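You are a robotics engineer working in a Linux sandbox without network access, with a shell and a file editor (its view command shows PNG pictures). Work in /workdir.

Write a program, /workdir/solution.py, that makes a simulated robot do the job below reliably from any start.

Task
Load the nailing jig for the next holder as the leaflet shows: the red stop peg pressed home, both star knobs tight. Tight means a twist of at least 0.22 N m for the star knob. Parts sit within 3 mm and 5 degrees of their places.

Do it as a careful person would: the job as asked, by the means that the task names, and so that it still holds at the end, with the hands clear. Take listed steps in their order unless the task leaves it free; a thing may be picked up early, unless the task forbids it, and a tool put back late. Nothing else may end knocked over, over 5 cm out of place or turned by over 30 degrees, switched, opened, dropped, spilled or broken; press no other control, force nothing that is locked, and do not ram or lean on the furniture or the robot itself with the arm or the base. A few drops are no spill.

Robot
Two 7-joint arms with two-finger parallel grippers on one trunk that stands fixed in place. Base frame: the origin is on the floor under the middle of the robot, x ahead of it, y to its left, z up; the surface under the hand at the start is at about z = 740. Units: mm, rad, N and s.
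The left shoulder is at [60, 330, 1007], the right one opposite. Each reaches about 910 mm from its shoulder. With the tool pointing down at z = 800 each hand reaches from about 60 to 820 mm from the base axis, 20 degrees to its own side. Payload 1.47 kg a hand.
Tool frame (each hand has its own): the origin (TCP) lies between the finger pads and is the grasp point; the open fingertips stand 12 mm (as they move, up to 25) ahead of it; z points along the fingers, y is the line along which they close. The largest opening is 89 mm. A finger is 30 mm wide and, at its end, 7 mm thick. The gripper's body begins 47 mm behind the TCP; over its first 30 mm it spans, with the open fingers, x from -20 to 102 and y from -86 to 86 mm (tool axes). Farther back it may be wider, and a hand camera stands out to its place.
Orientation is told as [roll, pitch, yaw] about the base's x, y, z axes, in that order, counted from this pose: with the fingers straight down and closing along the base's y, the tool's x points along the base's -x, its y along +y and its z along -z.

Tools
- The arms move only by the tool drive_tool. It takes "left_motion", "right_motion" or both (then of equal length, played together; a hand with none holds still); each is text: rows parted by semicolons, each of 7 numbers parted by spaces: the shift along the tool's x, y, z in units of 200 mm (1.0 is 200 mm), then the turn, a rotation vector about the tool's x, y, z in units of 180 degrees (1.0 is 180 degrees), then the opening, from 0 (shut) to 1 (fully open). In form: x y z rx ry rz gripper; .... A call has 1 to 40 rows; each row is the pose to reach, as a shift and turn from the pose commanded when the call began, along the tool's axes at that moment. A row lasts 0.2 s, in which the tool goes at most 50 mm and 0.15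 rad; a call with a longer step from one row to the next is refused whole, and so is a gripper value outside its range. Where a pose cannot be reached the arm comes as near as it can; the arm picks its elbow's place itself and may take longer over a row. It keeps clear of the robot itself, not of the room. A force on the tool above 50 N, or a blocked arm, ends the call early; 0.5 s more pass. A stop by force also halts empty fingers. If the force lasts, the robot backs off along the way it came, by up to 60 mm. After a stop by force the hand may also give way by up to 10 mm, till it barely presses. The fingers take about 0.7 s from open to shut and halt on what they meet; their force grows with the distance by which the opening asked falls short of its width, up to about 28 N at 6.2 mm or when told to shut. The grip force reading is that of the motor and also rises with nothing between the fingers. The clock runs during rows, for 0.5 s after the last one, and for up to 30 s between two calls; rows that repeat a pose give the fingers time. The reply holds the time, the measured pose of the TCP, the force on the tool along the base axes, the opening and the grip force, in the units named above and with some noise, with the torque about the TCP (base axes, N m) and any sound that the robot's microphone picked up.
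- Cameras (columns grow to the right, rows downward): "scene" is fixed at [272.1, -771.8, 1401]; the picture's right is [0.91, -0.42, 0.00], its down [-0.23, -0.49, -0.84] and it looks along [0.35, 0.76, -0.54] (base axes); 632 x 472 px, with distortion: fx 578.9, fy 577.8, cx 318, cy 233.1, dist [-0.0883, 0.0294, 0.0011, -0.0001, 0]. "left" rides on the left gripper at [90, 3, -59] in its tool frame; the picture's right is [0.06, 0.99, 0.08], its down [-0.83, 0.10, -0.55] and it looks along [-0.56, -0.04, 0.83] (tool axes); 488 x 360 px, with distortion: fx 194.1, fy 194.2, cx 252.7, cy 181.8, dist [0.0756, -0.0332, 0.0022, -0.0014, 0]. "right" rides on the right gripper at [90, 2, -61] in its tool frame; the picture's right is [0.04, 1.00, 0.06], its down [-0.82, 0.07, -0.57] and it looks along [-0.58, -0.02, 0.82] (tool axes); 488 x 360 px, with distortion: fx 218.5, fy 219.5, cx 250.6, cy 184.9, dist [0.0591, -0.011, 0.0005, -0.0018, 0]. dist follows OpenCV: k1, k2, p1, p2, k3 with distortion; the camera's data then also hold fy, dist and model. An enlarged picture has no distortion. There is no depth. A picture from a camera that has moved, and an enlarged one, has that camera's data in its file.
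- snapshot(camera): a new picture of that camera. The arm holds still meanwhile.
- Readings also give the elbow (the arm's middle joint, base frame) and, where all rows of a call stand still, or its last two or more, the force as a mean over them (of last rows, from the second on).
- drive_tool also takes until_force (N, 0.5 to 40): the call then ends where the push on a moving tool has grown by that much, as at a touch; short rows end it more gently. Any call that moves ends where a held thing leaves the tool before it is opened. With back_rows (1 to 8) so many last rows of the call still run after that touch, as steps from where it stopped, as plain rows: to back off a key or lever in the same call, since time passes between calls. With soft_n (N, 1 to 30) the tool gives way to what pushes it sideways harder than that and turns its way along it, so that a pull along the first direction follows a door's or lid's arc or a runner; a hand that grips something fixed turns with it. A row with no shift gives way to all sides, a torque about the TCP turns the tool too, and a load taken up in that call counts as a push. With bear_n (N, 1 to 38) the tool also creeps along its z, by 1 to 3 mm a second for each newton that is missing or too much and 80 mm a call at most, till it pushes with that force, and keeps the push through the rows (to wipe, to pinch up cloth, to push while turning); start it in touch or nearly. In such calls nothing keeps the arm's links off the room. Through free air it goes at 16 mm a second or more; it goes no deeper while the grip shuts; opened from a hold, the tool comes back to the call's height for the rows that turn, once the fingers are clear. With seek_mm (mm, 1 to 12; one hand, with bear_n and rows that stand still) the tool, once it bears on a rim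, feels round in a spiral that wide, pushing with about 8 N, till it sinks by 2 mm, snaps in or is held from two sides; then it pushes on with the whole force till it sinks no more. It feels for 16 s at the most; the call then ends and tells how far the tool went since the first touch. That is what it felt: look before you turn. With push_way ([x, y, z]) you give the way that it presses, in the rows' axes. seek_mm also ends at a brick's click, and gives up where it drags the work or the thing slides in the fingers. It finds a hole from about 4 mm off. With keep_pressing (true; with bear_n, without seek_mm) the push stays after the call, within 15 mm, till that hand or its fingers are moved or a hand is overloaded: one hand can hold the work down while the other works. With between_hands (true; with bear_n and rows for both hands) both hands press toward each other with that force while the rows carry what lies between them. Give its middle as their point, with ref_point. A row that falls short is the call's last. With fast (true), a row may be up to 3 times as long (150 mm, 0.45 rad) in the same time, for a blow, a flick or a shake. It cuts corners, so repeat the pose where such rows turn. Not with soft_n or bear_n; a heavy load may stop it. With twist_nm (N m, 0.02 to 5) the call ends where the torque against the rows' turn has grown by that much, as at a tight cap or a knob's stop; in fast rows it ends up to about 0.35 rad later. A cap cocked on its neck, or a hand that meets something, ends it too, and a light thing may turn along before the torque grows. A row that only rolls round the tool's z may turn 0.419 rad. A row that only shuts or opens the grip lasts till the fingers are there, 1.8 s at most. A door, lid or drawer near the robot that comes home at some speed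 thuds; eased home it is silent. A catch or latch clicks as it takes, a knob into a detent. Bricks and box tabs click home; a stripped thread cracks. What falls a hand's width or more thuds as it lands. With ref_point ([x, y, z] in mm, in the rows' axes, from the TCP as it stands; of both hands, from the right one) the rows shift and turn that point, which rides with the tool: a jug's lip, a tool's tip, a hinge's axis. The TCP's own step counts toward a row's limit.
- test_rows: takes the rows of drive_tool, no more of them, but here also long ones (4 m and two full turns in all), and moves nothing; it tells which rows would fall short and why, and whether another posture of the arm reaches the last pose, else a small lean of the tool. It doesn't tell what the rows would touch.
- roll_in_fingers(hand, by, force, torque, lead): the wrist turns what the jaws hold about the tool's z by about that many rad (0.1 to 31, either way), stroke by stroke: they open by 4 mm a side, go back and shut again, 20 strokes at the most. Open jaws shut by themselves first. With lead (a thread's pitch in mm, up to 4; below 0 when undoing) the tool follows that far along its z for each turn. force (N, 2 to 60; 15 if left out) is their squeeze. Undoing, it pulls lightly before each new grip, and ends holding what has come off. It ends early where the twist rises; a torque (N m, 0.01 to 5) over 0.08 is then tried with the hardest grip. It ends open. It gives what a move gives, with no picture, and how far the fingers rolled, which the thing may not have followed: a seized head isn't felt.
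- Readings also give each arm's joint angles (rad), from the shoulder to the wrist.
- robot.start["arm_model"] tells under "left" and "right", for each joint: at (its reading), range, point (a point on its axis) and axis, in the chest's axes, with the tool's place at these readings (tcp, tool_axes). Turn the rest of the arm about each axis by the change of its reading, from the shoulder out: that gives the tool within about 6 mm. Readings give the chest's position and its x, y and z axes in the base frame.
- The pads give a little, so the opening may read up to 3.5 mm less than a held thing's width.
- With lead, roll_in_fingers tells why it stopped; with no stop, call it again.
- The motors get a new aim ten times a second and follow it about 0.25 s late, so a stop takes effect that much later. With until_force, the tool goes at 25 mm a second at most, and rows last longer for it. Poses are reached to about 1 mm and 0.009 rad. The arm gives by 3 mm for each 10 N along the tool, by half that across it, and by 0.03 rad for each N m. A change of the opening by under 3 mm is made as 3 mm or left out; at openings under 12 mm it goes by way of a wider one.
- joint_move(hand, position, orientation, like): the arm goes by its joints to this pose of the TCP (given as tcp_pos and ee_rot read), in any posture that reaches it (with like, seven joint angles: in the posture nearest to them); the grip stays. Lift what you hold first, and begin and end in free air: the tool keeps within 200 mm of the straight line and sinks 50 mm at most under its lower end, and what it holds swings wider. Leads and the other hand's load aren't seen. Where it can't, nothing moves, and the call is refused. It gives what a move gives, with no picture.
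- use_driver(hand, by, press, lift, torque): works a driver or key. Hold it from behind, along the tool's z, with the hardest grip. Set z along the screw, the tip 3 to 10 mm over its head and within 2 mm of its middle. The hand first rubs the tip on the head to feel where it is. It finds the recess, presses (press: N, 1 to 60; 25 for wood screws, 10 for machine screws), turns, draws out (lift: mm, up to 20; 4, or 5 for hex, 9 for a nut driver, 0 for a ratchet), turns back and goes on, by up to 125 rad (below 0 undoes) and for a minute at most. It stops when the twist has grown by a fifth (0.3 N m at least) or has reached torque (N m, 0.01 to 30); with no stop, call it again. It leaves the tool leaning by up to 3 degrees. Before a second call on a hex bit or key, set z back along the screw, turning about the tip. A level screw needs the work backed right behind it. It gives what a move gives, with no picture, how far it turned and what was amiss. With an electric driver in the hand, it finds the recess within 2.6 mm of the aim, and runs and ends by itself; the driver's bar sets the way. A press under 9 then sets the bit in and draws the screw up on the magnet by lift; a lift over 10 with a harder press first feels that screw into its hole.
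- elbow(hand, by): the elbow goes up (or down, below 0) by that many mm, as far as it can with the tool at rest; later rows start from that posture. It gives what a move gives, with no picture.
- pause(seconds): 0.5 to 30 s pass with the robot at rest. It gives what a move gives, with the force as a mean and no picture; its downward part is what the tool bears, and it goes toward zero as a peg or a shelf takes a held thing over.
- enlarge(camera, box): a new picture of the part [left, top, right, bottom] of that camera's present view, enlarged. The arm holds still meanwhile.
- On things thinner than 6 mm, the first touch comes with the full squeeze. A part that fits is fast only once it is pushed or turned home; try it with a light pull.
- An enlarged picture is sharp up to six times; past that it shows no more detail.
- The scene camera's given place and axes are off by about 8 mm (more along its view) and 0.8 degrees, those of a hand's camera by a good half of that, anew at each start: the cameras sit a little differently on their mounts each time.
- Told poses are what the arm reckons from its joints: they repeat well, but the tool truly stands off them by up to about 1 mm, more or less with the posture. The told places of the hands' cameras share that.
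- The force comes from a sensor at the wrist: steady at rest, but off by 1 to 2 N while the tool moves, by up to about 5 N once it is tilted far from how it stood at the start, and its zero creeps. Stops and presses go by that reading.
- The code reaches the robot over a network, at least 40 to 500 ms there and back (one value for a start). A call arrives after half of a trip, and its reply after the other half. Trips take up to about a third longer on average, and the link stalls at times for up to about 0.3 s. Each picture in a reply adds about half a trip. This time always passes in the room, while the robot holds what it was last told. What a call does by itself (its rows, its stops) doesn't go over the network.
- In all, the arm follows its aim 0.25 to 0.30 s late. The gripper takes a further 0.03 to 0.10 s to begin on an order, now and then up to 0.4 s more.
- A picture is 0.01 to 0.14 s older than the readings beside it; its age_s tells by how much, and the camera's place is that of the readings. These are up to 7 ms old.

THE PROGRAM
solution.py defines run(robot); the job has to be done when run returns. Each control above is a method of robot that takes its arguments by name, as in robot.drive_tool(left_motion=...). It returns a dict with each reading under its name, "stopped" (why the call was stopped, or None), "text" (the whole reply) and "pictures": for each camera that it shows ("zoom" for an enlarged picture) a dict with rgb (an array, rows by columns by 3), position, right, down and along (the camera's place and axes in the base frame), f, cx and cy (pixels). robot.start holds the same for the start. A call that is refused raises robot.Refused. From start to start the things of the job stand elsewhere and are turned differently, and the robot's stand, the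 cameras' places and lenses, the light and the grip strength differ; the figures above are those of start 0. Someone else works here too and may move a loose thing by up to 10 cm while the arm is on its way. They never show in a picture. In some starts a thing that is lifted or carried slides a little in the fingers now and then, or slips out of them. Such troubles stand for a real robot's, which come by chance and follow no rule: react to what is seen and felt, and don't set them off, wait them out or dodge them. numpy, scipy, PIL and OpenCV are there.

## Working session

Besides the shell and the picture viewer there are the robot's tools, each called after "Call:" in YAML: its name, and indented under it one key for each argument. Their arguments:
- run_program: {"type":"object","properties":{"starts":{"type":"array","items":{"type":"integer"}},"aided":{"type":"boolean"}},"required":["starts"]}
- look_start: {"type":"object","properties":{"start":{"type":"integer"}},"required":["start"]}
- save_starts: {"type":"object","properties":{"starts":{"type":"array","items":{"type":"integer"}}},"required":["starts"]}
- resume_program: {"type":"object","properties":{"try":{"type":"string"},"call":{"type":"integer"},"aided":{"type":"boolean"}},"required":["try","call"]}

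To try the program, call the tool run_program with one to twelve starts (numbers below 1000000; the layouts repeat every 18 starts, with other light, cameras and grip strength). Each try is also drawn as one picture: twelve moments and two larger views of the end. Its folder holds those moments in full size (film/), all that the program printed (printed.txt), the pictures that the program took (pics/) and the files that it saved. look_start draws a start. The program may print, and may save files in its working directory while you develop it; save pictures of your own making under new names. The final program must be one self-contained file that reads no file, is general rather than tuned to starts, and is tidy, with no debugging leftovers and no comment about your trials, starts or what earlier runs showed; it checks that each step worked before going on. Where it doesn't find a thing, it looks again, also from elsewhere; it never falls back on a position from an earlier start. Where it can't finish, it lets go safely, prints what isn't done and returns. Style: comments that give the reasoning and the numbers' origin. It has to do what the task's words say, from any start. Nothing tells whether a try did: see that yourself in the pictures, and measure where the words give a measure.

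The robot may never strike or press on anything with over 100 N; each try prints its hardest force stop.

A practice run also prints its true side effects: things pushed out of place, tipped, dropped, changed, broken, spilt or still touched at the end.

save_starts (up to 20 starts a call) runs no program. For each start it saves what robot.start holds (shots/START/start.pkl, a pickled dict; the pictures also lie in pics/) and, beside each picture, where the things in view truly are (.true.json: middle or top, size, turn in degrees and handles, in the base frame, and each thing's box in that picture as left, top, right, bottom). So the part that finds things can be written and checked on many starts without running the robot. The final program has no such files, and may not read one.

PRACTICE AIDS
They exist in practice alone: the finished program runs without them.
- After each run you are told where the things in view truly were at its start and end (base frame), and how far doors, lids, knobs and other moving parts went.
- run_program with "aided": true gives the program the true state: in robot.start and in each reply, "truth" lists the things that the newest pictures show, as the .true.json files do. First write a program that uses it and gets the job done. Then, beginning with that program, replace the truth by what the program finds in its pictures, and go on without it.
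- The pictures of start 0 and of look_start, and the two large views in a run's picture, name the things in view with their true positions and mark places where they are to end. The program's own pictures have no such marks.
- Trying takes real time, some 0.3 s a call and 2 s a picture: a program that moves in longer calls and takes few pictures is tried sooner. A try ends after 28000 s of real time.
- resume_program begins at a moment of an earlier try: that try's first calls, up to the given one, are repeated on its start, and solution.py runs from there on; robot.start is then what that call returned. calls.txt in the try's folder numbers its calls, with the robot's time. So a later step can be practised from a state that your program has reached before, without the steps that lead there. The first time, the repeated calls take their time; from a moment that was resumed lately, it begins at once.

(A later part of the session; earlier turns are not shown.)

Call:
run_program:
  starts: [20,21,22,24,25,26,27,28,29,30,31,37]

```text
start 20: the program ran to its end; ended at 26 s after 11 calls; force stops 0; side effects: none; picture: runs/026_start20/film.png
truly, at the start (base frame, mm): side slat middle [583.0, 296.0, 774.0], turned -87.0 degrees; side slat middle [539.0, 294.0, 774.0], turned -87.0 degrees; tapered core middle [518.0, -234.0, 771.0], turned -81.0 degrees; face slat middle [628.0, 297.0, 791.0], turned -87.0 degrees; nail guide middle [727.0, -285.0, 756.0], turned -84.0 degrees; stop peg middle [482.0, 123.0, 799.0], turned -17.0 degrees; star knob middle [482.0, -19.0, 751.0], turned -91.0 degrees; star knob middle [604.0, -230.0, 751.0], turned -105.0 degrees; peg block middle [482.0, 123.0, 753.0], turned -126.0 degrees; slat stand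 middle [583.0, 295.0, 754.0], turned -87.0 degrees
truly, at the end (base frame, mm): side slat middle [583.0, 296.0, 774.0], turned -87.0 degrees; side slat middle [539.0, 294.0, 774.0], turned -87.0 degrees; tapered core middle [518.0, -234.0, 771.0], turned -81.0 degrees; face slat middle [628.0, 297.0, 791.0], turned -87.0 degrees; nail guide middle [727.0, -285.0, 756.0], turned -84.0 degrees; stop peg middle [482.0, 123.0, 799.0], turned -17.0 degrees; star knob middle [482.0, -19.0, 751.0], turned -91.0 degrees; star knob middle [604.0, -230.0, 751.0], turned -105.0 degrees; peg block middle [482.0, 123.0, 753.0], turned -126.0 degrees; slat stand middle [583.0, 295.0, 754.0], turned -87.0 degrees
steps 0 calls 11 cpu 3 | #3 Could not find the jig: a pose is out of the left arm's reach. | #4 Could not find the jig: a pose is out of the left arm's reach. | #5 Could not find the jig: a pose is out of the left arm's reach. | #6 Could not find the jig: a pose is out of the left arm's reach. | #7 Could not find the jig: a pose is out of the left arm's reach. | #8 Could not find the jig: a pose is out of the left arm's reach. | #9 Could not find the jig: a pose is out of the left arm's reach. | #10 Could not find the jig: a pose is out of the left arm's reach. | #11 Could not take the left hand away: a pose is out of the left arm's reach. | #11 Not done: find the jig; seat the core; seat the far side slat; seat the near side slat; seat the face slat; se

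start 21: the program ran to its end; ended at 929 s after 391 calls; force stops 0; side effects: none; picture: runs/026_start21/film.png
truly, at the start (base frame, mm): side slat middle [676.0, 308.0, 765.0], turned 84.0 degrees; side slat middle [590.0, 319.0, 765.0], turned -96.0 degrees; tapered core middle [480.0, -187.0, 763.0], turned -73.0 degrees; face slat middle [633.0, 314.0, 783.0], turned 84.0 degrees; nail guide middle [719.0, -225.0, 749.0], turned -78.0 degrees; stop peg middle [533.0, 88.0, 790.0], turned -179.0 degrees; star knob middle [440.0, -23.0, 743.0], turned -46.0 degrees; star knob middle [597.0, -178.0, 743.0], turned -61.0 degrees; peg block middle [533.0, 88.0, 746.0], turned -55.0 degrees; slat stand middle [633.0, 314.0, 747.0], turned -96.0 degrees
truly, at the end (base frame, mm): side slat middle [693.0, 27.0, 792.0], turned -94.0 degrees; side slat middle [621.0, 25.0, 792.0], turned -84.0 degrees; tapered core middle [657.0, 26.0, 780.0], turned -89.0 degrees; face slat middle [657.0, 26.0, 827.0], turned -89.0 degrees; nail guide middle [656.0, 25.0, 844.0], turned -89.0 degrees; stop peg middle [597.0, 24.0, 786.0], turned -118.0 degrees; star knob middle [655.0, 95.0, 844.0], turned -41.0 degrees; star knob middle [658.0, -44.0, 844.0], turned -52.0 degrees; peg block middle [533.0, 88.0, 746.0], turned -55.0 degrees; slat stand middle [632.0, 313.0, 747.0], turned -95.0 degrees
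steps 14 calls 391 cpu 137 | #391 The jig is loaded.

start 22: the program ran to its end; ended at 26 s after 11 calls; force stops 0; side effects: none; picture: runs/026_start22/film.png
truly, at the start (base frame, mm): side slat middle [673.0, 186.0, 771.0], turned -96.0 degrees; side slat middle [717.0, 180.0, 771.0], turned 84.0 degrees; tapered core middle [517.0, -302.0, 768.0], turned -135.0 degrees; face slat middle [628.0, 191.0, 788.0], turned 84.0 degrees; nail guide middle [709.0, -330.0, 753.0], turned -115.0 degrees; stop peg middle [532.0, 121.0, 796.0], turned 51.0 degrees; star knob middle [492.0, -40.0, 748.0], turned -114.0 degrees; star knob middle [514.0, -137.0, 748.0], turned -91.0 degrees; peg block middle [532.0, 121.0, 750.0], turned -124.0 degrees
truly, at the end (base frame, mm): side slat middle [673.0, 186.0, 771.0], turned -96.0 degrees; side slat middle [717.0, 180.0, 771.0], turned 84.0 degrees; tapered core middle [517.0, -302.0, 768.0], turned -135.0 degrees; face slat middle [628.0, 191.0, 788.0], turned 84.0 degrees; nail guide middle [709.0, -330.0, 753.0], turned -115.0 degrees; stop peg middle [532.0, 121.0, 796.0], turned 51.0 degrees; star knob middle [492.0, -40.0, 748.0], turned -114.0 degrees; star knob middle [514.0, -137.0, 748.0], turned -91.0 degrees; peg block middle [532.0, 121.0, 750.0], turned -124.0 degrees
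steps 0 calls 11 cpu 3 | #3 Could not find the jig: a pose is out of the left arm's reach. | #4 Could not find the jig: a pose is out of the left arm's reach. | #5 Could not find the jig: a pose is out of the left arm's reach. | #6 Could not find the jig: a pose is out of the left arm's reach. | #7 Could not find the jig: a pose is out of the left arm's reach. | #8 Could not find the jig: a pose is out of the left arm's reach. | #9 Could not find the jig: a pose is out of the left arm's reach. | #10 Could not find the jig: a pose is out of the left arm's reach. | #11 Could not take the left hand away: a pose is out of the left arm's reach. | #11 Not done: find the jig; seat the core; seat the far side slat; seat the near side slat; seat the face slat; se

start 24: the program ran to its end; ended at 921 s after 413 calls; force stops 0; side effects: none; picture: runs/026_start24/film.png
truly, at the start (base frame, mm): side slat middle [635.0, 257.0, 763.0], turned -79.0 degrees; side slat middle [593.0, 248.0, 763.0], turned -79.0 degrees; tapered core middle [549.0, -179.0, 760.0], turned -98.0 degrees; face slat middle [677.0, 264.0, 780.0], turned -79.0 degrees; nail guide middle [752.0, -173.0, 746.0], turned -70.0 degrees; stop peg middle [478.0, 191.0, 787.0], turned -10.0 degrees; star knob middle [567.0, 68.0, 741.0], turned -103.0 degrees; star knob middle [538.0, -57.0, 741.0], turned -108.0 degrees; peg block middle [478.0, 191.0, 743.0], turned -43.0 degrees; slat stand middle [635.0, 256.0, 744.0], turned -79.0 degrees
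truly, at the end (base frame, mm): side slat middle [638.0, 38.0, 789.0], turned -83.0 degrees; side slat middle [709.0, 41.0, 789.0], turned -93.0 degrees; tapered core middle [673.0, 39.0, 778.0], turned -88.0 degrees; face slat middle [674.0, 40.0, 823.0], turned -88.0 degrees; nail guide middle [673.0, 39.0, 840.0], turned -88.0 degrees; stop peg middle [614.0, 37.0, 783.0], turned 50.0 degrees; star knob middle [676.0, -29.0, 841.0], turned 101.0 degrees; star knob middle [670.0, 107.0, 841.0], turned 104.0 degrees; peg block middle [478.0, 191.0, 743.0], turned -43.0 degrees; slat stand middle [631.0, 255.0, 744.0], turned -79.0 degrees
steps 14 calls 413 cpu 81 | #50 Could not seat the core: it is no longer where it was. | #413 The jig is loaded.

start 25: the program ran to its end; ended at 1009 s after 428 calls; force stops 0; side effects: none; picture: runs/026_start25/film.png
truly, at the start (base frame, mm): side slat middle [566.0, 249.0, 776.0], turned -76.0 degrees; side slat middle [648.0, 268.0, 776.0], turned 104.0 degrees; tapered core middle [591.0, -217.0, 773.0], turned -92.0 degrees; face slat middle [607.0, 259.0, 792.0], turned 104.0 degrees; nail guide middle [723.0, -269.0, 759.0], turned -105.0 degrees; stop peg middle [522.0, 34.0, 799.0], turned -29.0 degrees; star knob middle [473.0, -38.0, 754.0], turned -80.0 degrees; star knob middle [497.0, -101.0, 754.0], turned -70.0 degrees; peg block middle [522.0, 34.0, 756.0], turned -64.0 degrees; slat stand middle [607.0, 258.0, 757.0], turned -76.0 degrees
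truly, at the end (base frame, mm): side slat middle [712.0, -15.0, 801.0], turned -96.0 degrees; side slat middle [642.0, -13.0, 801.0], turned -86.0 degrees; tapered core middle [677.0, -15.0, 790.0], turned -91.0 degrees; face slat middle [678.0, -14.0, 835.0], turned -92.0 degrees; nail guide middle [677.0, -14.0, 852.0], turned -92.0 degrees; stop peg middle [619.0, -12.0, 796.0], turned -34.0 degrees; star knob middle [679.0, 52.0, 852.0], turned 1.0 degrees; star knob middle [676.0, -82.0, 852.0], turned 80.0 degrees; slat stand middle [606.0, 258.0, 757.0], turned -77.0 degrees; peg block middle [522.0, 34.0, 756.0], turned -64.0 degrees
steps 14 calls 428 cpu 93 | #343 SLIP at [ 498. -101.  802.] | #343 Could not seat the right knob: it has slipped out of the fingers. | #428 The jig is loaded.

start 26: the program ran to its end; ended at 1009 s after 385 calls; force stops 1, the hardest at 50 N; side effects: none; picture: runs/026_start26/film.png
truly, at the start (base frame, mm): side slat middle [634.0, 249.0, 778.0], turned -86.0 degrees; side slat middle [592.0, 246.0, 778.0], turned -86.0 degrees; tapered core middle [541.0, -237.0, 775.0], turned -113.0 degrees; face slat middle [677.0, 250.0, 795.0], turned -86.0 degrees; nail guide middle [682.0, -240.0, 761.0], turned -73.0 degrees; stop peg middle [468.0, 134.0, 802.0], turned 147.0 degrees; star knob middle [503.0, -5.0, 756.0], turned -52.0 degrees; star knob middle [547.0, -31.0, 756.0], turned -86.0 degrees; peg block middle [468.0, 134.0, 758.0], turned -126.0 degrees; slat stand middle [634.0, 248.0, 759.0], turned -86.0 degrees
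truly, at the end (base frame, mm): side slat middle [617.0, 6.0, 804.0], turned -85.0 degrees; side slat middle [688.0, 6.0, 804.0], turned -95.0 degrees; tapered core middle [652.0, 6.0, 792.0], turned -90.0 degrees; face slat middle [652.0, 6.0, 838.0], turned -90.0 degrees; nail guide middle [651.0, 6.0, 855.0], turned -90.0 degrees; stop peg middle [594.0, 5.0, 798.0], turned 147.0 degrees; star knob middle [652.0, 73.0, 855.0], turned 99.0 degrees; star knob middle [652.0, -63.0, 855.0], turned 33.0 degrees; peg block middle [468.0, 134.0, 758.0], turned -126.0 degrees; slat stand middle [634.0, 248.0, 759.0], turned -86.0 degrees
steps 14 calls 385 cpu 75 | #385 The jig is loaded.

start 27: the program ran to its end; ended at 25 s after 11 calls; force stops 0; side effects: none; picture: runs/026_start27/film.png
truly, at the start (base frame, mm): side slat middle [653.0, 180.0, 776.0], turned -112.0 degrees; side slat middle [696.0, 161.0, 776.0], turned 68.0 degrees; tapered core middle [508.0, -288.0, 774.0], turned -95.0 degrees; face slat middle [611.0, 198.0, 795.0], turned 68.0 degrees; nail guide middle [657.0, -292.0, 758.0], turned -90.0 degrees; stop peg middle [511.0, 14.0, 803.0], turned 178.0 degrees; star knob middle [453.0, -52.0, 753.0], turned -105.0 degrees; star knob middle [422.0, -152.0, 753.0], turned -77.0 degrees; peg block middle [511.0, 14.0, 755.0], turned -107.0 degrees; slat stand middle [653.0, 179.0, 756.0], turned -112.0 degrees
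truly, at the end (base frame, mm): side slat middle [653.0, 180.0, 776.0], turned -112.0 degrees; side slat middle [696.0, 161.0, 776.0], turned 68.0 degrees; tapered core middle [508.0, -288.0, 774.0], turned -95.0 degrees; face slat middle [611.0, 198.0, 795.0], turned 68.0 degrees; nail guide middle [657.0, -292.0, 758.0], turned -90.0 degrees; stop peg middle [511.0, 14.0, 803.0], turned 178.0 degrees; star knob middle [453.0, -52.0, 753.0], turned -105.0 degrees; star knob middle [422.0, -152.0, 753.0], turned -77.0 degrees; peg block middle [511.0, 14.0, 755.0], turned -107.0 degrees; slat stand middle [653.0, 179.0, 756.0], turned -112.0 degrees
steps 0 calls 11 cpu 3 | #3 Could not find the jig: a pose is out of the left arm's reach. | #4 Could not find the jig: a pose is out of the left arm's reach. | #5 Could not find the jig: a pose is out of the left arm's reach. | #6 Could not find the jig: a pose is out of the left arm's reach. | #7 Could not find the jig: a pose is out of the left arm's reach. | #8 Could not find the jig: a pose is out of the left arm's reach. | #9 Could not find the jig: a pose is out of the left arm's reach. | #10 Could not find the jig: a pose is out of the left arm's reach. | #11 Could not take the left hand away: a pose is out of the left arm's reach. | #11 Not done: find the jig; seat the core; seat the far side slat; seat the near side slat; seat the face slat; se

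start 28: the program ran to its end; ended at 1013 s after 397 calls; force stops 0; side effects: none; picture: runs/026_start28/film.png
truly, at the start (base frame, mm): side slat middle [610.0, 314.0, 772.0], turned -70.0 degrees; side slat middle [569.0, 299.0, 772.0], turned -70.0 degrees; tapered core middle [570.0, -253.0, 770.0], turned -66.0 degrees; face slat middle [650.0, 327.0, 789.0], turned -70.0 degrees; nail guide middle [756.0, -203.0, 756.0], turned -91.0 degrees; stop peg middle [486.0, 87.0, 797.0], turned 111.0 degrees; star knob middle [483.0, -18.0, 750.0], turned -104.0 degrees; star knob middle [548.0, -28.0, 750.0], turned -52.0 degrees; peg block middle [486.0, 87.0, 753.0], turned -60.0 degrees; slat stand middle [610.0, 313.0, 754.0], turned -70.0 degrees
truly, at the end (base frame, mm): side slat middle [618.0, 32.0, 798.0], turned -83.0 degrees; side slat middle [689.0, 34.0, 798.0], turned -93.0 degrees; tapered core middle [654.0, 33.0, 787.0], turned -88.0 degrees; face slat middle [654.0, 33.0, 833.0], turned -88.0 degrees; nail guide middle [652.0, 32.0, 850.0], turned -88.0 degrees; stop peg middle [594.0, 30.0, 793.0], turned -159.0 degrees; star knob middle [651.0, 101.0, 851.0], turned -17.0 degrees; star knob middle [656.0, -37.0, 851.0], turned 47.0 degrees; peg block middle [486.0, 87.0, 753.0], turned -60.0 degrees; slat stand middle [608.0, 313.0, 754.0], turned -70.0 degrees
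steps 14 calls 397 cpu 76 | #397 The jig is loaded.

start 29: the program ran to its end; ended at 29 s after 11 calls; force stops 0; side effects: none; picture: runs/026_start29/film.png
truly, at the start (base frame, mm): side slat middle [596.0, 242.0, 767.0], turned 62.0 degrees; side slat middle [522.0, 283.0, 767.0], turned -118.0 degrees; tapered core middle [529.0, -230.0, 764.0], turned -102.0 degrees; face slat middle [559.0, 263.0, 783.0], turned 62.0 degrees; nail guide middle [707.0, -275.0, 750.0], turned -79.0 degrees; stop peg middle [460.0, 16.0, 790.0], turned 80.0 degrees; star knob middle [481.0, -39.0, 745.0], turned -71.0 degrees; star knob middle [449.0, -111.0, 745.0], turned -84.0 degrees; peg block middle [460.0, 16.0, 747.0], turned -84.0 degrees; slat stand middle [559.0, 263.0, 748.0], turned -118.0 degrees
truly, at the end (base frame, mm): side slat middle [596.0, 242.0, 767.0], turned 62.0 degrees; side slat middle [522.0, 283.0, 767.0], turned -118.0 degrees; tapered core middle [529.0, -230.0, 764.0], turned -102.0 degrees; face slat middle [559.0, 263.0, 783.0], turned 62.0 degrees; nail guide middle [707.0, -275.0, 750.0], turned -79.0 degrees; stop peg middle [460.0, 16.0, 790.0], turned 80.0 degrees; star knob middle [481.0, -39.0, 745.0], turned -71.0 degrees; star knob middle [449.0, -111.0, 745.0], turned -84.0 degrees; peg block middle [460.0, 16.0, 747.0], turned -84.0 degrees; slat stand middle [559.0, 263.0, 748.0], turned -118.0 degrees
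steps 0 calls 11 cpu 3 | #3 Could not find the jig: a pose is out of the left arm's reach. | #4 Could not find the jig: a pose is out of the left arm's reach. | #5 Could not find the jig: a pose is out of the left arm's reach. | #6 Could not find the jig: a pose is out of the left arm's reach. | #7 Could not find the jig: a pose is out of the left arm's reach. | #8 Could not find the jig: a pose is out of the left arm's reach. | #9 Could not find the jig: a pose is out of the left arm's reach. | #10 Could not find the jig: a pose is out of the left arm's reach. | #11 Could not take the left hand away: a pose is out of the left arm's reach. | #11 Not done: find the jig; seat the core; seat the far side slat; seat the near side slat; seat the face slat; se

start 30: the program ran to its end; ended at 985 s after 390 calls; force stops 0; side effects: none; picture: runs/026_start30/film.png
truly, at the start (base frame, mm): side slat middle [609.0, 243.0, 765.0], turned -81.0 degrees; side slat middle [651.0, 249.0, 765.0], turned -81.0 degrees; tapered core middle [550.0, -304.0, 762.0], turned -54.0 degrees; face slat middle [566.0, 235.0, 782.0], turned -81.0 degrees; nail guide middle [708.0, -322.0, 748.0], turned -97.0 degrees; stop peg middle [477.0, 54.0, 789.0], turned -121.0 degrees; star knob middle [577.0, -185.0, 743.0], turned -121.0 degrees; star knob middle [480.0, -125.0, 743.0], turned -86.0 degrees; peg block middle [477.0, 54.0, 745.0], turned -89.0 degrees; slat stand middle [609.0, 242.0, 746.0], turned -81.0 degrees
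truly, at the end (base frame, mm): side slat middle [616.0, -37.0, 791.0], turned -89.0 degrees; side slat middle [688.0, -42.0, 791.0], turned -99.0 degrees; tapered core middle [652.0, -41.0, 780.0], turned -94.0 degrees; face slat middle [652.0, -40.0, 826.0], turned -94.0 degrees; nail guide middle [651.0, -40.0, 843.0], turned -94.0 degrees; stop peg middle [592.0, -36.0, 786.0], turned -126.0 degrees; star knob middle [646.0, -109.0, 843.0], turned 159.0 degrees; star knob middle [656.0, 28.0, 843.0], turned 162.0 degrees; slat stand middle [609.0, 243.0, 746.0], turned -78.0 degrees; peg block middle [477.0, 54.0, 745.0], turned -89.0 degrees
steps 14 calls 390 cpu 75 | #390 The jig is loaded.

start 31: the program ran to its end; ended at 25 s after 11 calls; force stops 0; side effects: none; picture: runs/026_start31/film.png
truly, at the start (base frame, mm): side slat middle [644.0, 223.0, 777.0], turned -68.0 degrees; side slat middle [688.0, 240.0, 777.0], turned 112.0 degrees; tapered core middle [469.0, -276.0, 774.0], turned -111.0 degrees; face slat middle [602.0, 206.0, 795.0], turned 112.0 degrees; nail guide middle [671.0, -345.0, 759.0], turned -98.0 degrees; stop peg middle [508.0, 59.0, 803.0], turned -37.0 degrees; star knob middle [502.0, -56.0, 753.0], turned -105.0 degrees; star knob middle [467.0, -168.0, 753.0], turned -108.0 degrees; peg block middle [508.0, 59.0, 756.0], turned -96.0 degrees
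truly, at the end (base frame, mm): side slat middle [644.0, 223.0, 777.0], turned -68.0 degrees; side slat middle [688.0, 240.0, 777.0], turned 112.0 degrees; tapered core middle [469.0, -276.0, 774.0], turned -111.0 degrees; face slat middle [602.0, 206.0, 795.0], turned 112.0 degrees; nail guide middle [671.0, -345.0, 759.0], turned -98.0 degrees; stop peg middle [508.0, 59.0, 803.0], turned -37.0 degrees; star knob middle [502.0, -56.0, 753.0], turned -105.0 degrees; star knob middle [467.0, -168.0, 753.0], turned -108.0 degrees; peg block middle [508.0, 59.0, 756.0], turned -96.0 degrees
steps 0 calls 11 cpu 3 | #3 Could not find the jig: a pose is out of the left arm's reach. | #4 Could not find the jig: a pose is out of the left arm's reach. | #5 Could not find the jig: a pose is out of the left arm's reach. | #6 Could not find the jig: a pose is out of the left arm's reach. | #7 Could not find the jig: a pose is out of the left arm's reach. | #8 Could not find the jig: a pose is out of the left arm's reach. | #9 Could not find the jig: a pose is out of the left arm's reach. | #10 Could not find the jig: a pose is out of the left arm's reach. | #11 Could not take the left hand away: a pose is out of the left arm's reach. | #11 Not done: find the jig; seat the core; seat the far side slat; seat the near side slat; seat the face slat; se

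start 37: the program ran to its end; ended at 27 s after 11 calls; force stops 0; side effects: none; picture: runs/026_start37/film.png
truly, at the start (base frame, mm): side slat middle [597.0, 304.0, 772.0], turned -70.0 degrees; side slat middle [638.0, 318.0, 772.0], turned 110.0 degrees; tapered core middle [535.0, -209.0, 769.0], turned -56.0 degrees; face slat middle [556.0, 289.0, 789.0], turned 110.0 degrees; nail guide middle [708.0, -209.0, 755.0], turned -99.0 degrees; stop peg middle [509.0, 168.0, 796.0], turned -156.0 degrees; star knob middle [491.0, -23.0, 750.0], turned -94.0 degrees; star knob middle [506.0, -111.0, 750.0], turned -90.0 degrees; peg block middle [509.0, 168.0, 752.0], turned -61.0 degrees
truly, at the end (base frame, mm): side slat middle [597.0, 304.0, 772.0], turned -70.0 degrees; side slat middle [638.0, 318.0, 772.0], turned 110.0 degrees; tapered core middle [535.0, -209.0, 769.0], turned -56.0 degrees; face slat middle [556.0, 289.0, 789.0], turned 110.0 degrees; nail guide middle [708.0, -209.0, 755.0], turned -99.0 degrees; stop peg middle [509.0, 168.0, 796.0], turned -156.0 degrees; star knob middle [491.0, -23.0, 750.0], turned -94.0 degrees; star knob middle [506.0, -111.0, 750.0], turned -90.0 degrees; peg block middle [509.0, 168.0, 752.0], turned -61.0 degrees
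steps 0 calls 11 cpu 3 | #3 Could not find the jig: a pose is out of the left arm's reach. | #4 Could not find the jig: a pose is out of the left arm's reach. | #5 Could not find the jig: a pose is out of the left arm's reach. | #6 Could not find the jig: a pose is out of the left arm's reach. | #7 Could not find the jig: a pose is out of the left arm's reach. | #8 Could not find the jig: a pose is out of the left arm's reach. | #9 Could not find the jig: a pose is out of the left arm's reach. | #10 Could not find the jig: a pose is out of the left arm's reach. | #11 Could not take the left hand away: a pose is out of the left arm's reach. | #11 Not done: find the jig; seat the core; seat the far side slat; seat the near side slat; seat the face slat; se
```

```bash
cd /workdir/dev; ls; wc -l src/*; cat mk.sh; cat src/p4_arm.py
```

```text
a.png
b.png
cal_test.py
calib.py
dbg.py
e.py
e1.py
e2.py
e3.py
e4.py
e5.py
ed.py
geo.py
ident.py
idfing.py
idfing2.py
idjig.py
idjig2.py
idparts.py
idslat.py
jig0.pkl
jig1.pkl
jig2.pkl
kin.py
lg.sh
lib0.py
mk.sh
mont.py
off.py
plan_test.py
rp.py
sheet.py
sheet0.png
sheet1.png
sheet2.png
src
src_v1
src_v2
src_v3
src_v4
st.py
t.py
util.py
x_drop.py
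x_torque.py
  200 src/p1_geo.py
  169 src/p2_shapes.py
  390 src/p3_vision.py
  200 src/p4_arm.py
  286 src/p5_plan.py
  272 src/p6_bench.py
  417 src/p7_job.py
 1934 total
#!/bin/bash
# mk.sh [python dict for the dev wrapper | final]
cd /workdir/dev
if [ "$1" = final ]; then cat src/p*.py > ../solution.py
else (cat src/p*.py; echo; echo "CFG = dict($1)"; cat dbg.py) > ../solution.py; fi
python -m py_compile ../solution.py && wc -l ../solution.py


# --------------------------------------------------------------------------
# The arms
# --------------------------------------------------------------------------
DOWN = np.diag([-1.0, 1.0, -1.0, 1.0])     # the tool at roll = pitch = yaw = 0
WIDEST = 88.8                              # what the opening reads when fully open
WRIST = 88.0                               # how far the forearm bulges beside the wrist's joints
OVER_ALL = 135.0                           # the studs, the tallest things, end 115 mm over the table


class Trouble(Exception):
    """A step did not work out; the job then looks at how things are and tries again."""


def pointing_down(x, y, z, yaw):
    return shift(x, y, z) @ turn(EZ, yaw) @ DOWN


def camera_pose(picture):
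    axes = Rotation.from_matrix(np.c_[picture["right"], picture["down"], picture["along"]])
    return frame(*axes.as_matrix().T, picture["position"])


class Arm:
    """One arm, its gripper and its camera; readings is shared and always the newest."""

    def __init__(self, robot, readings, side):
        self.robot, self.readings, self.side = robot, readings, side
        self.sign = 1 if side == "left" else -1
        self.model = readings["arm_model"][side]
        self.chest = frame(*np.array(readings["chest axes"]), readings["chest position"])
        self.shoulder = apply(self.chest, self.model["point"][0])
        self.asked = WIDEST
        self.load = self.grip = None       # the body in the fingers, and how it was taken
        self.fix = np.eye(4)               # the true camera in the frame of the told one
        self.wall = shift(0, 450) @ turn(EX, 90)       # z points into the room; measured with the jig
        self.lens = self.call("snapshot", camera=side)["pictures"][side]
        self.mount = inv(self.tool) @ camera_pose(self.lens)
        self.camera = camera_shape(*self.mount[:3, 3])
        self.aim = self.tool               # the pose last commanded, as far as it is known

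    def call(self, name, **arguments):
        reply = getattr(self.robot, name)(**arguments)
        self.readings.update(reply)
        if self.load and name != "pause" and (self.opening < 3 or "left the tool" in reply["text"]):
            raise Trouble("it has slipped out of the fingers")
        return reply

    def read(self, name):
        return np.array(self.readings[self.side + "_" + name], float)

    @property
    def tool(self):
        rotation = Rotation.from_euler("xyz", self.read("ee_rot")).as_matrix()
        return frame(*rotation.T, self.read("tcp_pos")) @ DOWN

    @property
    def opening(self):
        return float(self.read("opening"))

    def true_grip(self):
        """The grip as the load now sits in it, rather than as it was meant."""
        return self.grip._replace(tool=inv(self.load.pose))

    def outline(self, opening):
        """Points on the fingers, and on the rest of the hand, in the tool frame."""
        opening = round(2 * opening) / 2
        return (finger_shape(opening).surface(2.5),
                np.r_[hand_shape(opening).surface(6.0), self.camera.surface(6.0)])

    def bulk(self):
        """Points on the hand as it is now, and on its load."""
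        return np.concatenate(self.outline(self.opening) + ((self.load.surface(4.0),) if self.load else ()))

    def chain(self, joints):
        """The tool's pose and a point and the direction of each joint's axis."""
        T, points, axes = self.chest, [], []
        for q, at, point, axis in zip(joints, *(self.model[k] for k in ("at", "point", "axis"))):
            point, axis = np.array(point), unit(np.array(axis))
            points.append(apply(T, point))
            axes.append(T[:3, :3] @ axis)
            T = T @ shift(*point) @ turn(axis, np.degrees(q - at)) @ shift(*-point)
        return T @ frame(*self.model["tool_axes"], self.model["tcp"]), np.array(points), np.array(axes)

    def posture(self, goal):
        """The plain posture at this pose, or None: joint 3 at zero, so that the elbow stays over
        the line from shoulder to wrist. Left to itself the elbow drifts out toward the wall."""
        hub = apply(goal, [0.0, 0.0, -250.0]) - self.shoulder
        if np.linalg.norm(hub) > 800:
            return None
        bearing = np.arctan2(hub[1], hub[0])
        # Start from the tool pointing down, and lean it over to the goal in a few steps.
        lean = np.cross(-EZ, goal[:3, 2])
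        lean = unit(lean) * np.radians(angle(-EZ, goal[:3, 2]))
        upright = step_of(np.r_[0, 0, 0, -lean]) @ goal
        roll = wrap(self.sign * (yaw_of(upright @ DOWN) - np.degrees(bearing)) - 180.0)
        joints = np.array([-self.sign * bearing, 0.3, 0.0, 1.5, 0.0, 1.3, np.radians(roll)])
        for share in np.minimum(np.arange(40) / 12.0, 1.0):
            aim = step_of(np.r_[0, 0, 0, lean * share]) @ upright
            aim[:3, 3] = self.shoulder + hub + 250.0 * aim[:3, 2]
            tool, points, axes = self.chain(joints)
            error = np.r_[(aim - tool)[:3, 3] / 300.0, six_of(aim @ inv(tool))[3:]]
            if share == 1.0 and np.linalg.norm(error) < 1e-3:
                joints[6] = np.radians(wrap(np.degrees(joints[6])))
                low, high = np.array(self.model["range"]).T
                clear = apply(inv(self.wall), points)[:, 2].min() > WRIST
                return joints if clear and np.all((joints > low + 0.1) & (joints < high - 0.1)) else None
            J = np.r_[np.cross(axes, tool[:3, 3] - points).T / 300.0, axes.T]
            J[:, 2] = 0.0
            step = J.T @ np.linalg.solve(J @ J.T + 1e-4 * np.eye(6), error)
            joints += step * min(1.0, 0.3 / np.abs(step).max())
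        return None

    def drawn_in(self, tool, most):
        """The pose, drawn toward the shoulder by up to most mm if it is out of reach; or None."""
        inward = unit((self.shoulder - tool[:3, 3]) * (1, 1, 0))
        poses = (shift(*inward * distance) @ tool for distance in range(0, most + 1, 4))
        return next((pose for pose in poses if self.posture(pose) is not None), None)

    def drive(self, poses, **stops):
        """Rows count from the commanded pose, which is not told. It is reckoned along, and drawn
        a little toward the measured pose, which strays from it by some 0.5 mm at each move."""
        back, grip = inv(self.aim), np.clip(self.asked / WIDEST, 0.0, 1.0)
        steps = [six_of(back @ pose) / np.repeat([200.0, np.pi], 3) for pose in poses]
        rows = ";".join(" ".join("%.5f" % v for v in (*step, grip)) for step in steps)
        reply = self.call("drive_tool", **{self.side + "_motion": rows}, **stops)
        lost = reply["stopped"] or differ(poses[-1], self.tool, 2.5, 1.5)
        self.aim = self.tool if lost else poses[-1] @ step_of(0.25 * six_of(inv(poses[-1]) @ self.tool))
        return reply

    def go(self, goal, speed=30.0, **stops):
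        """Go straight, at most speed mm a row, gently at both ends; False if the arm was stopped."""
        six = six_of(inv(self.aim) @ goal)
        # The sine profile's longest step is pi / 2 of the mean; a row may turn by 0.15 rad.
        count = np.pi / 2 * max(np.linalg.norm(six[:3]) / speed, np.linalg.norm(six[3:]) / 0.12)
        count = int(np.clip(np.ceil(count), 1, 40))
        shares = 0.5 - 0.5 * np.cos(np.arange(1, count + 1) * np.pi / count)
        return not self.drive([self.aim @ step_of(six * share) for share in shares], **stops)["stopped"]

    def feel(self, goal, force, speed=1.5):
        """Creep straight on; True at a touch. The arm stops 0.25 s late, which at 1.5 mm a row
        is 2 mm or 6 N more."""
        six = six_of(inv(self.aim) @ goal)
        count = int(np.clip(np.ceil(np.linalg.norm(six[:3]) / speed), 1, 40))
        path = [self.aim @ step_of(six * k / count) for k in range(1, count + 1)]
        return bool(self.drive(path, until_force=force)["stopped"])

    def swing(self, goal, splits=3):
        """Go by the joints, through free air, into the plain posture at the goal."""
        joints = self.posture(goal)
        if joints is None:
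            raise Trouble("a pose is out of the %s arm's reach" % self.side)
        angles = Rotation.from_matrix((goal @ DOWN)[:3, :3]).as_euler("xyz")
        try:
            reply = self.call("joint_move", hand=self.side, position=goal[:3, 3].tolist(),
                              orientation=angles.tolist(), like=joints.tolist())
        except self.robot.Refused as refusal:
            if not splits:
                raise Trouble("the %s arm was refused: %s" % (self.side, refusal))
            # A long way may be refused where its halves are not.
            self.swing(self.chain((self.read("joint angles") + joints) / 2)[0], splits - 1)
            return self.swing(goal, splits - 1)
        self.aim = self.tool if reply["stopped"] else goal
        if reply["stopped"]:
            raise Trouble("the %s arm was stopped: %s" % (self.side, reply["stopped"]))

    def rest_force(self):
        """The force as a mean over rows that stand still."""
        self.drive([self.aim] * 3)
        return self.read("ft_force")

    def open_to(self, opening):
        self.asked = min(opening, WIDEST)
        self.drive([self.aim] * 2)

    def boxes(self, points, margin, count):
        """Up to count boxes of the picture that show these points and margin mm around them."""
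        lens, size = self.lens, np.array(self.lens["rgb"].shape[1::-1])
        q = apply(inv(self.tool @ self.mount @ self.fix), points).reshape(-1, 3)
        depth = np.maximum(q[:, 2:], 20.0)
        at, rim = np.array([lens["cx"], lens["cy"]]) + lens["f"] * q[:, :2] / depth, lens["f"] * margin / depth
        low, high = np.clip(at - rim, 0, size), np.clip(at + rim, 0, size)

        def share(group):
            return (high[group].max(0) - low[group].min(0)) / size
        groups = [np.arange(len(at))]
        # Halve the largest box again and again; a picture is sharp up to six times.
        while len(groups) < count and share(groups[-1]).max() > 0.2:
            group = groups.pop()
            along = at[group, share(group).argmax()]
            first = along <= (along.min() + along.max()) / 2
            groups = sorted(groups + [g for g in (group[first], group[~first]) if len(g)],
                            key=lambda g: share(g).max())
            if first.all():
                break
        for group in groups:
            half = size / 2 * np.clip(share(group).max(), 1 / 6, 1.0)
            middle = np.clip((low[group].min(0) + high[group].max(0)) / 2, half, size - half)
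            yield [int(round(v)) for v in (*(middle - half), *(middle + half))]
```

```bash
cd /workdir/dev; cat src/p6_bench.py
```

```text
# --------------------------------------------------------------------------
# Moving about the table, and finding what is on it
# --------------------------------------------------------------------------
SEEN = 0.35     # support for a thing that is there is 0.5 to 0.9, for chance edges up to 0.3


class Bench:
    """The two arms and what they know of the things on the table."""

    def __init__(self, robot):
        readings = dict(robot.start)
        self.arms = self.left, self.right = [Arm(robot, readings, side) for side in ("left", "right")]
        self.jig = None
        self.seated = {}                   # name: the body in that seat
        self.loose = []                    # parts that lie about, and the rack and the peg's block
        self.missed = {}                   # kind: the body as it was last known
        self.failures = 0                  # in the step at hand

    @property
    def scale(self):
        return self.jig.scale

    @property
    def table(self):
        return self.jig.pose[2, 3] - PLATE_THICK * self.scale

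    def body(self, kind, pose):
        return Body(SHAPES[kind], pose, self.scale)

    def lying(self, kind):
        return [body for body in self.loose if body.kind == kind]

    def things(self, but=None):
        """All that is known to stand on the table."""
        return [body for body in (self.jig, *self.seated.values(), *self.loose) if body not in (None, but)]

    def room(self, but=None):
        """What the hands must keep off. The leaflet's stand leans back behind the jig; the board
        taken for it is nearer and steeper."""
        foot = self.jig.pose @ shift(0, 118, -PLATE_THICK * self.scale)
        leaflet = apply(foot @ turn(EX, -18), SHAPES["leaflet"].surface(3.0))
        return Obstacles(np.concatenate([leaflet] + [thing.surface(1.5) for thing in self.things(but)]),
                         [shift(0, 0, self.table), self.left.wall])

    def on_jig(self, body):
        return np.all(np.abs(apply(inv(self.jig.pose), body.surface(4.0))[:, :2]) < (100, 70), axis=1).any()

    # ---- moving ----
    def other(self, arm):
        return self.arms[arm is self.left]

    def headroom(self, arm, tool):
        """By how much the hand and its load pass over all things at this pose. Until the table is
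        measured it is taken 20 mm higher than the task tells."""
        return apply(tool, arm.bulk())[:, 2].min() - (self.table if self.jig else 760.0) - OVER_ALL

    def aloft(self, arm, tool, extra=0.0):
        """The pose raised over all things, and drawn in to the shoulder if it is out of reach there."""
        tool = raised(tool, max(0.0, extra - self.headroom(arm, tool)))
        # Near the ends of the wrist's turn there is no plain posture, yet the arm may stand there.
        for roll in (0, 40):
            pose = arm.drawn_in(tool @ turn(EZ, roll), 120)
            if pose is not None:
                return pose @ turn(EZ, -roll)
        raise Trouble("a pose is out of the %s arm's reach" % arm.side)

    def travel(self, arm, goal):
        """Up, and over to above the goal; higher if the hand would dip as its joints swing, and
        further from the wall if it would come within 25 mm of it."""
        start, extra, aside = arm.aim, 0.0, 0.0
        for _ in range(4):
            up, over = (self.aloft(arm, shift(*aside * arm.wall[:3, 2]) @ pose, extra) for pose in (start, goal))
            if aside or up[2, 3] > arm.aim[2, 3] + 2:
                arm.go(up)
            joints = arm.posture(over)
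            if joints is None:
                break
            path = [arm.chain(q)[0] for q in np.linspace(arm.read("joint angles"), joints, 12)]
            dip = -min(self.headroom(arm, tool) for tool in path)
            near = 25 - min(apply(inv(arm.wall) @ tool, arm.bulk())[:, 2].min() for tool in path)
            if dip < 10 and near < 0:
                break
            extra, aside = extra + max(dip, 0), aside + (near > 0) * (near + 10)
        if differ(arm.tool, over, 2, 1):
            arm.swing(over)
        if aside:
            arm.go(self.aloft(arm, goal), until_force=8)

    def park(self, arm):
        """Out of the other arm's way, with the camera turned to the jig."""
        goal = pointing_down(450, 250 * arm.sign, 1070, -45 * arm.sign) @ turn(EY, -28)
        if differ(arm.tool, goal, 10, 5):
            self.travel(arm, goal)

    def visit(self, arm, goal):
        self.park(self.other(arm))
        self.travel(arm, goal)

    # ---- looking ----
    def pictures(self, arm, points=None, margin=5.0, count=1):
        boxes = [[0, 0, *arm.lens["rgb"].shape[1::-1]]] if points is None else arm.boxes(points, margin, count)
        return [View(arm, self.arms, arm.call("enlarge", camera=arm.side, box=box)["pictures"]["zoom"])
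                for box in boxes]

    def look(self, arm, bodies, margin, count):
        """Enlarged pictures of all that shows of these bodies."""
        outlook = Outlook(arm, self.arms)
        points = np.concatenate([outlook.visible(body, self.things(), 3.0)[1] for body in bodies])
        return self.pictures(arm, apply(outlook.camera, points) if len(points) else None, margin, count)

    def survey(self, arm):
        """From here the camera sees the arm's half of the table and the jig; after a failure, from
        another side."""
        x, y, yaw = [(500, 200, 0), (540, 120, 20), (480, 270, -25)][self.failures % 3]
        self.visit(arm, pointing_down(x, y * arm.sign, 1060, yaw * arm.sign))

    def calibrate(self, arm):
        """Find the jig, and with it and the fingers the camera's true place on the hand."""
        self.jig, arm.fix = None, np.eye(4)
        self.survey(arm)
        own = [self.pictures(arm, apply(arm.tool, [0, s * 47, 5]), 22)[0] for s in (-1, 1)]
        fingers = own[1].fingers = own[0].fingers
        moves = arm.mount @ grid((15, 15, 24), (1, 1, 3)) @ inv(arm.mount)
        choose(own, fingers, scan(own, fingers, moves, cell=1.2), spread(3, 0.5), (), (2.5, 1.5, 1.0, 0.7))
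        arm.fix = inv(arm.mount) @ inv(fingers.pose) @ arm.mount
        fingers.pose = np.eye(4)
        views = self.pictures(arm) + own
        # Its plate lies on the table, at about z = 740, and its pins are on the side away from the robot.
        found = [(score, Body(SHAPES["jig"], pose, scale)) for scale in (0.93, 0.97, 1.01)
                 for score, pose in search(views[0], Body(SHAPES["jig"], shift(0, 0, 740 + PLATE_THICK), scale),
                                           np.arange(-120, -59, 2.0), (540, -180), (780, 180), 1)]
        jig = max(found, key=FIRST)[1]
        free = {jig: spread(10, [0.2, 0.2, 2])}
        fit(views, free, reaches=(6, 4, 3, 2), calibrate=True, spacing=2.5)
        # Seen from three sides, the mount's errors differ from those of the jig's place. One view
        # left its height and scale open by some 15 mm.
        for yaw in (0, 135, 270):
            arm.swing(pointing_down(590, 10 * arm.sign, 970, yaw * arm.sign))
            views = self.look(arm, [jig], 10, 1) + views
            fit(views, free, reaches=(16, 12, 9, 6, 4, 2.5, 1.5, 0.8), calibrate=True, spacing=2.5)
        if support(views[:3], jig) < 0.5:
            raise Trouble("the jig is not to be seen")
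        self.jig = jig
        # It is screwed to the table, whose left end, 480 mm from it, stands at the wall.
        self.left.wall = self.right.wall = jig.pose @ shift(-490) @ turn(EY, 90)
        return views

    def sight(self, arm, body, count=2, moves=None, aside=()):
        """Look closely at a body and put its pose right; gives how well it is borne out."""
        views, others = [*self.look(arm, [body], 9 if moves is None else 20, count), *aside], self.things(body)
        moves = grid(2.4 * body.play[:3], 1.2) if moves is None else moves
        return choose(views, body, [body.pose] + scan(views, body, moves, others), body.play, others)

    def size_up(self, way, body, free_side, moves=None):
        """The same for a part that the hand is about to take. A slat that is to go between the fingers
        shows edge on, which hides how far off it is; so the hand first looks from a step aside."""
        arm, here = way.arm, way.arm.aim
        if way.grip.width > 2 * SLAT_THICK:
            return self.sight(arm, body, 2, moves)
        arm.go(self.aloft(arm, here @ shift(0, np.copysign(80, here[:3, 1] @ free_side))), until_force=8)
        aside = self.look(arm, [body], 20, 1)
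        arm.go(here)
        score = self.sight(arm, body, 2, moves, aside)
        body.play = spread([2, 0.5, 2], [2, 1, 0.3])
        return score

    def gauge(self, arm, body, moves, uncertain, also=()):
        """The same for a part in or over the jig, and for the jig as this arm reckons it from here.

        The parked hand looks on from the side; the jig in its picture tells how far the two arms
        disagree.
        """
        views = self.look(arm, [body], 10, 2) + self.look(arm, [self.jig], 6, 1)
        aside = self.look(self.other(arm), [body, self.jig], 8, 1)
        before, seen, hiding = self.jig.pose, self.body("jig", self.jig.pose), [body, *self.things(self.jig)]
        fit(views, {self.jig: spread(1.5, [0.2, 0.2, 0.4])}, hiding)
        for part in self.seated.values():
            part.pose = self.jig.pose @ inv(before) @ part.pose
        fit(aside, {seen: spread(3, 0.3)}, hiding, (6, 4, 2.5, 1.5, 1.0))
        if support(aside, seen, hiding) > SEEN:
            aside[0].told, aside[0].stand = self.jig.pose @ inv(seen.pose) @ aside[0].told, views[0].stand
            views += aside
        others = self.things(body)
        return choose(views, body, [body.pose, *also, *scan(views, body, moves, others)], uncertain, others)

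    # ---- finding ----
    def find_resting(self, arm, kind, count):
        """Find things of a kind that stand as they should on this arm's side, until count are known."""
        self.survey(arm)
        wide, known, found = self.pictures(arm), self.things(), []
        yaws = {"peg": [0.0], "knob": range(0, 60, 6), "block": range(0, 90, 5), "rack": range(-180, 0, 4)}
        rest = self.body(kind, shift(0, 0, self.table + BLOCK_TOP * self.scale * (kind == "peg")))
        low, high = sorted([-120 * arm.sign, 460 * arm.sign])
        for score, pose in search(wide[0], rest, yaws.get(kind, range(-180, 180, 4)),
                                  (370, low), (830, high), 12, known):
            body = self.body(kind, pose)
            body.play = gliding(body, EZ, 2.5, 3)
            found.append((score + choose(wide, body, [pose], body.play, known, (4, 2.5, 1.5)), body))
        for _, body in sorted(found, key=FIRST, reverse=True)[:count + 3]:
            alike = self.lying(kind)
            if (len(alike) < count and all(np.linalg.norm((body.pose - other.pose)[:2, 3]) > 25 for other in alike)
                    and self.sight(arm, body, 1) > SEEN + 0.1):
                self.loose.append(body)

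    def find_racked(self, arm):
        """Find the rack, and which slat stands in which slot, and which way round."""
        before, self.loose = self.loose, [body for body in self.loose if not body.racked]
        self.find_resting(arm, "rack", 1)
        if not self.lying("rack"):
            self.loose = before
            return
        rack, = self.lying("rack")
        rack.racked = True
        views = self.pictures(arm, apply(rack.pose, [(x, y, z) for x, y in oblong(90, 60) for z in (0, 90)]), 5, 2)
        for slot in (-1, 0, 1):
            results = []
            for (kind, half, taper), flip in product([("side", SIDE_HALF, SIDE_TAPER), ("face", FACE_HALF, TAPER)],
                                                     (0, 180)):
                pose = shift(0, slot * SLOT_PITCH, SLOT_FLOOR + half) @ turn(EZ, flip) @ turn(EY, taper)
                slat = self.body(kind, rack.pose @ scaled(pose @ UPRIGHT, self.scale))
                # In its slot a slat can slide lengthwise and lean a little.
                poses = [slat.pose @ shift(x) for x in (0, -3, 3)]
                results.append((choose(views, slat, poses, spread([2, 0.7, 0.7], [2, 0.5, 0.3]),
                                       self.things(), (2, 1.2, 0.8)), slat))
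            score, slat = max(results, key=FIRST)
            if score > SEEN and all(differ(slat.pose, other.pose, 15, 360) for other in self.lying(slat.kind)):
                slat.racked = True
                self.loose.append(slat)

    def scour(self, kind, spot):
        """Find a part that lies anyhow, on anything, within some 120 mm of a spot: it is where the
        pictures show depth that neither the table nor a known thing explains."""
        arm = self.left if spot[1] > 0 else self.right
        stand = np.clip(spot, (400, -430), (760, arm.wall[1, 3] - 220))      # within reach
        x, y = stand - arm.shoulder[:2]
        tool = pointing_down(*stand, self.table + 210, np.degrees(np.arctan2(y, x)) + 30 * arm.sign)
        tool = self.aloft(arm, tool @ shift(-20)) @ shift(35)
        self.visit(arm, tool)
        views = []
        for x, y in ((0, 0), (-30, 0), (0, 30), (30, 0), (0, -30)):
            arm.go(tool @ shift(x, y))
            views += self.pictures(arm, [*spot, self.table + 30], 125)
        points = relief(views, self.table + np.arange(-12.0, 150.0))
        x, y, _ = apply(inv(self.jig.pose), points).T
        leaflet = (np.abs(x) < 245) & (y > 103)
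        points = points[(points[:, 2] > self.table + 3.5) & (self.room().tree.query(points)[0] > 4) & ~leaflet]
        body, others = self.body(kind, np.eye(4)), self.things()
        body.stray = True
        for clump in clumps(points, np.ptp(body.shape.corners(), axis=0).max() / 2, 3):
            poses = matches(clump, body, self.table, 8)
            if (poses and choose(views[:3], body, poses, spread(3, 3), others, (4, 3, 2, 1.2)) > SEEN - 0.1
                    and self.sight(arm, body) > SEEN + 0.1):
                # As a slat topples, its top edge goes farthest.
                top = body.pose[:3, 3] - apply(self.missed.get(kind, body).pose, -80 * EY)
                body.pose = max(body.pose @ TURNS[kind], key=lambda pose: pose[:3, 1] @ top)
                self.loose.append(body)
                return

    def stock(self, kind, count, thorough=True):
        """Look, from one place after another, until so many loose parts of this kind are known."""
        last = self.missed.get(kind, self.jig)
        arms = self.arms if kind in ("side", "face", "peg") else self.arms[::-1]
        usual = [partial(self.find_racked, arm) if kind in ("side", "face")
                 else partial(self.find_resting, arm, kind, count) for arm in arms]
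        spots = sorted([last.pose[:2, 3], *product((470, 600, 730), range(-375, 376, 150))],
                       key=lambda spot: np.linalg.norm(spot - last.pose[:2, 3]))
        anyhow = [partial(self.scour, kind, spot) for spot in spots if thorough]
        for look in anyhow[:3] + usual + anyhow[3:] if last.stray else usual + anyhow:
            if len(self.lying(kind)) < count:
                look()
```

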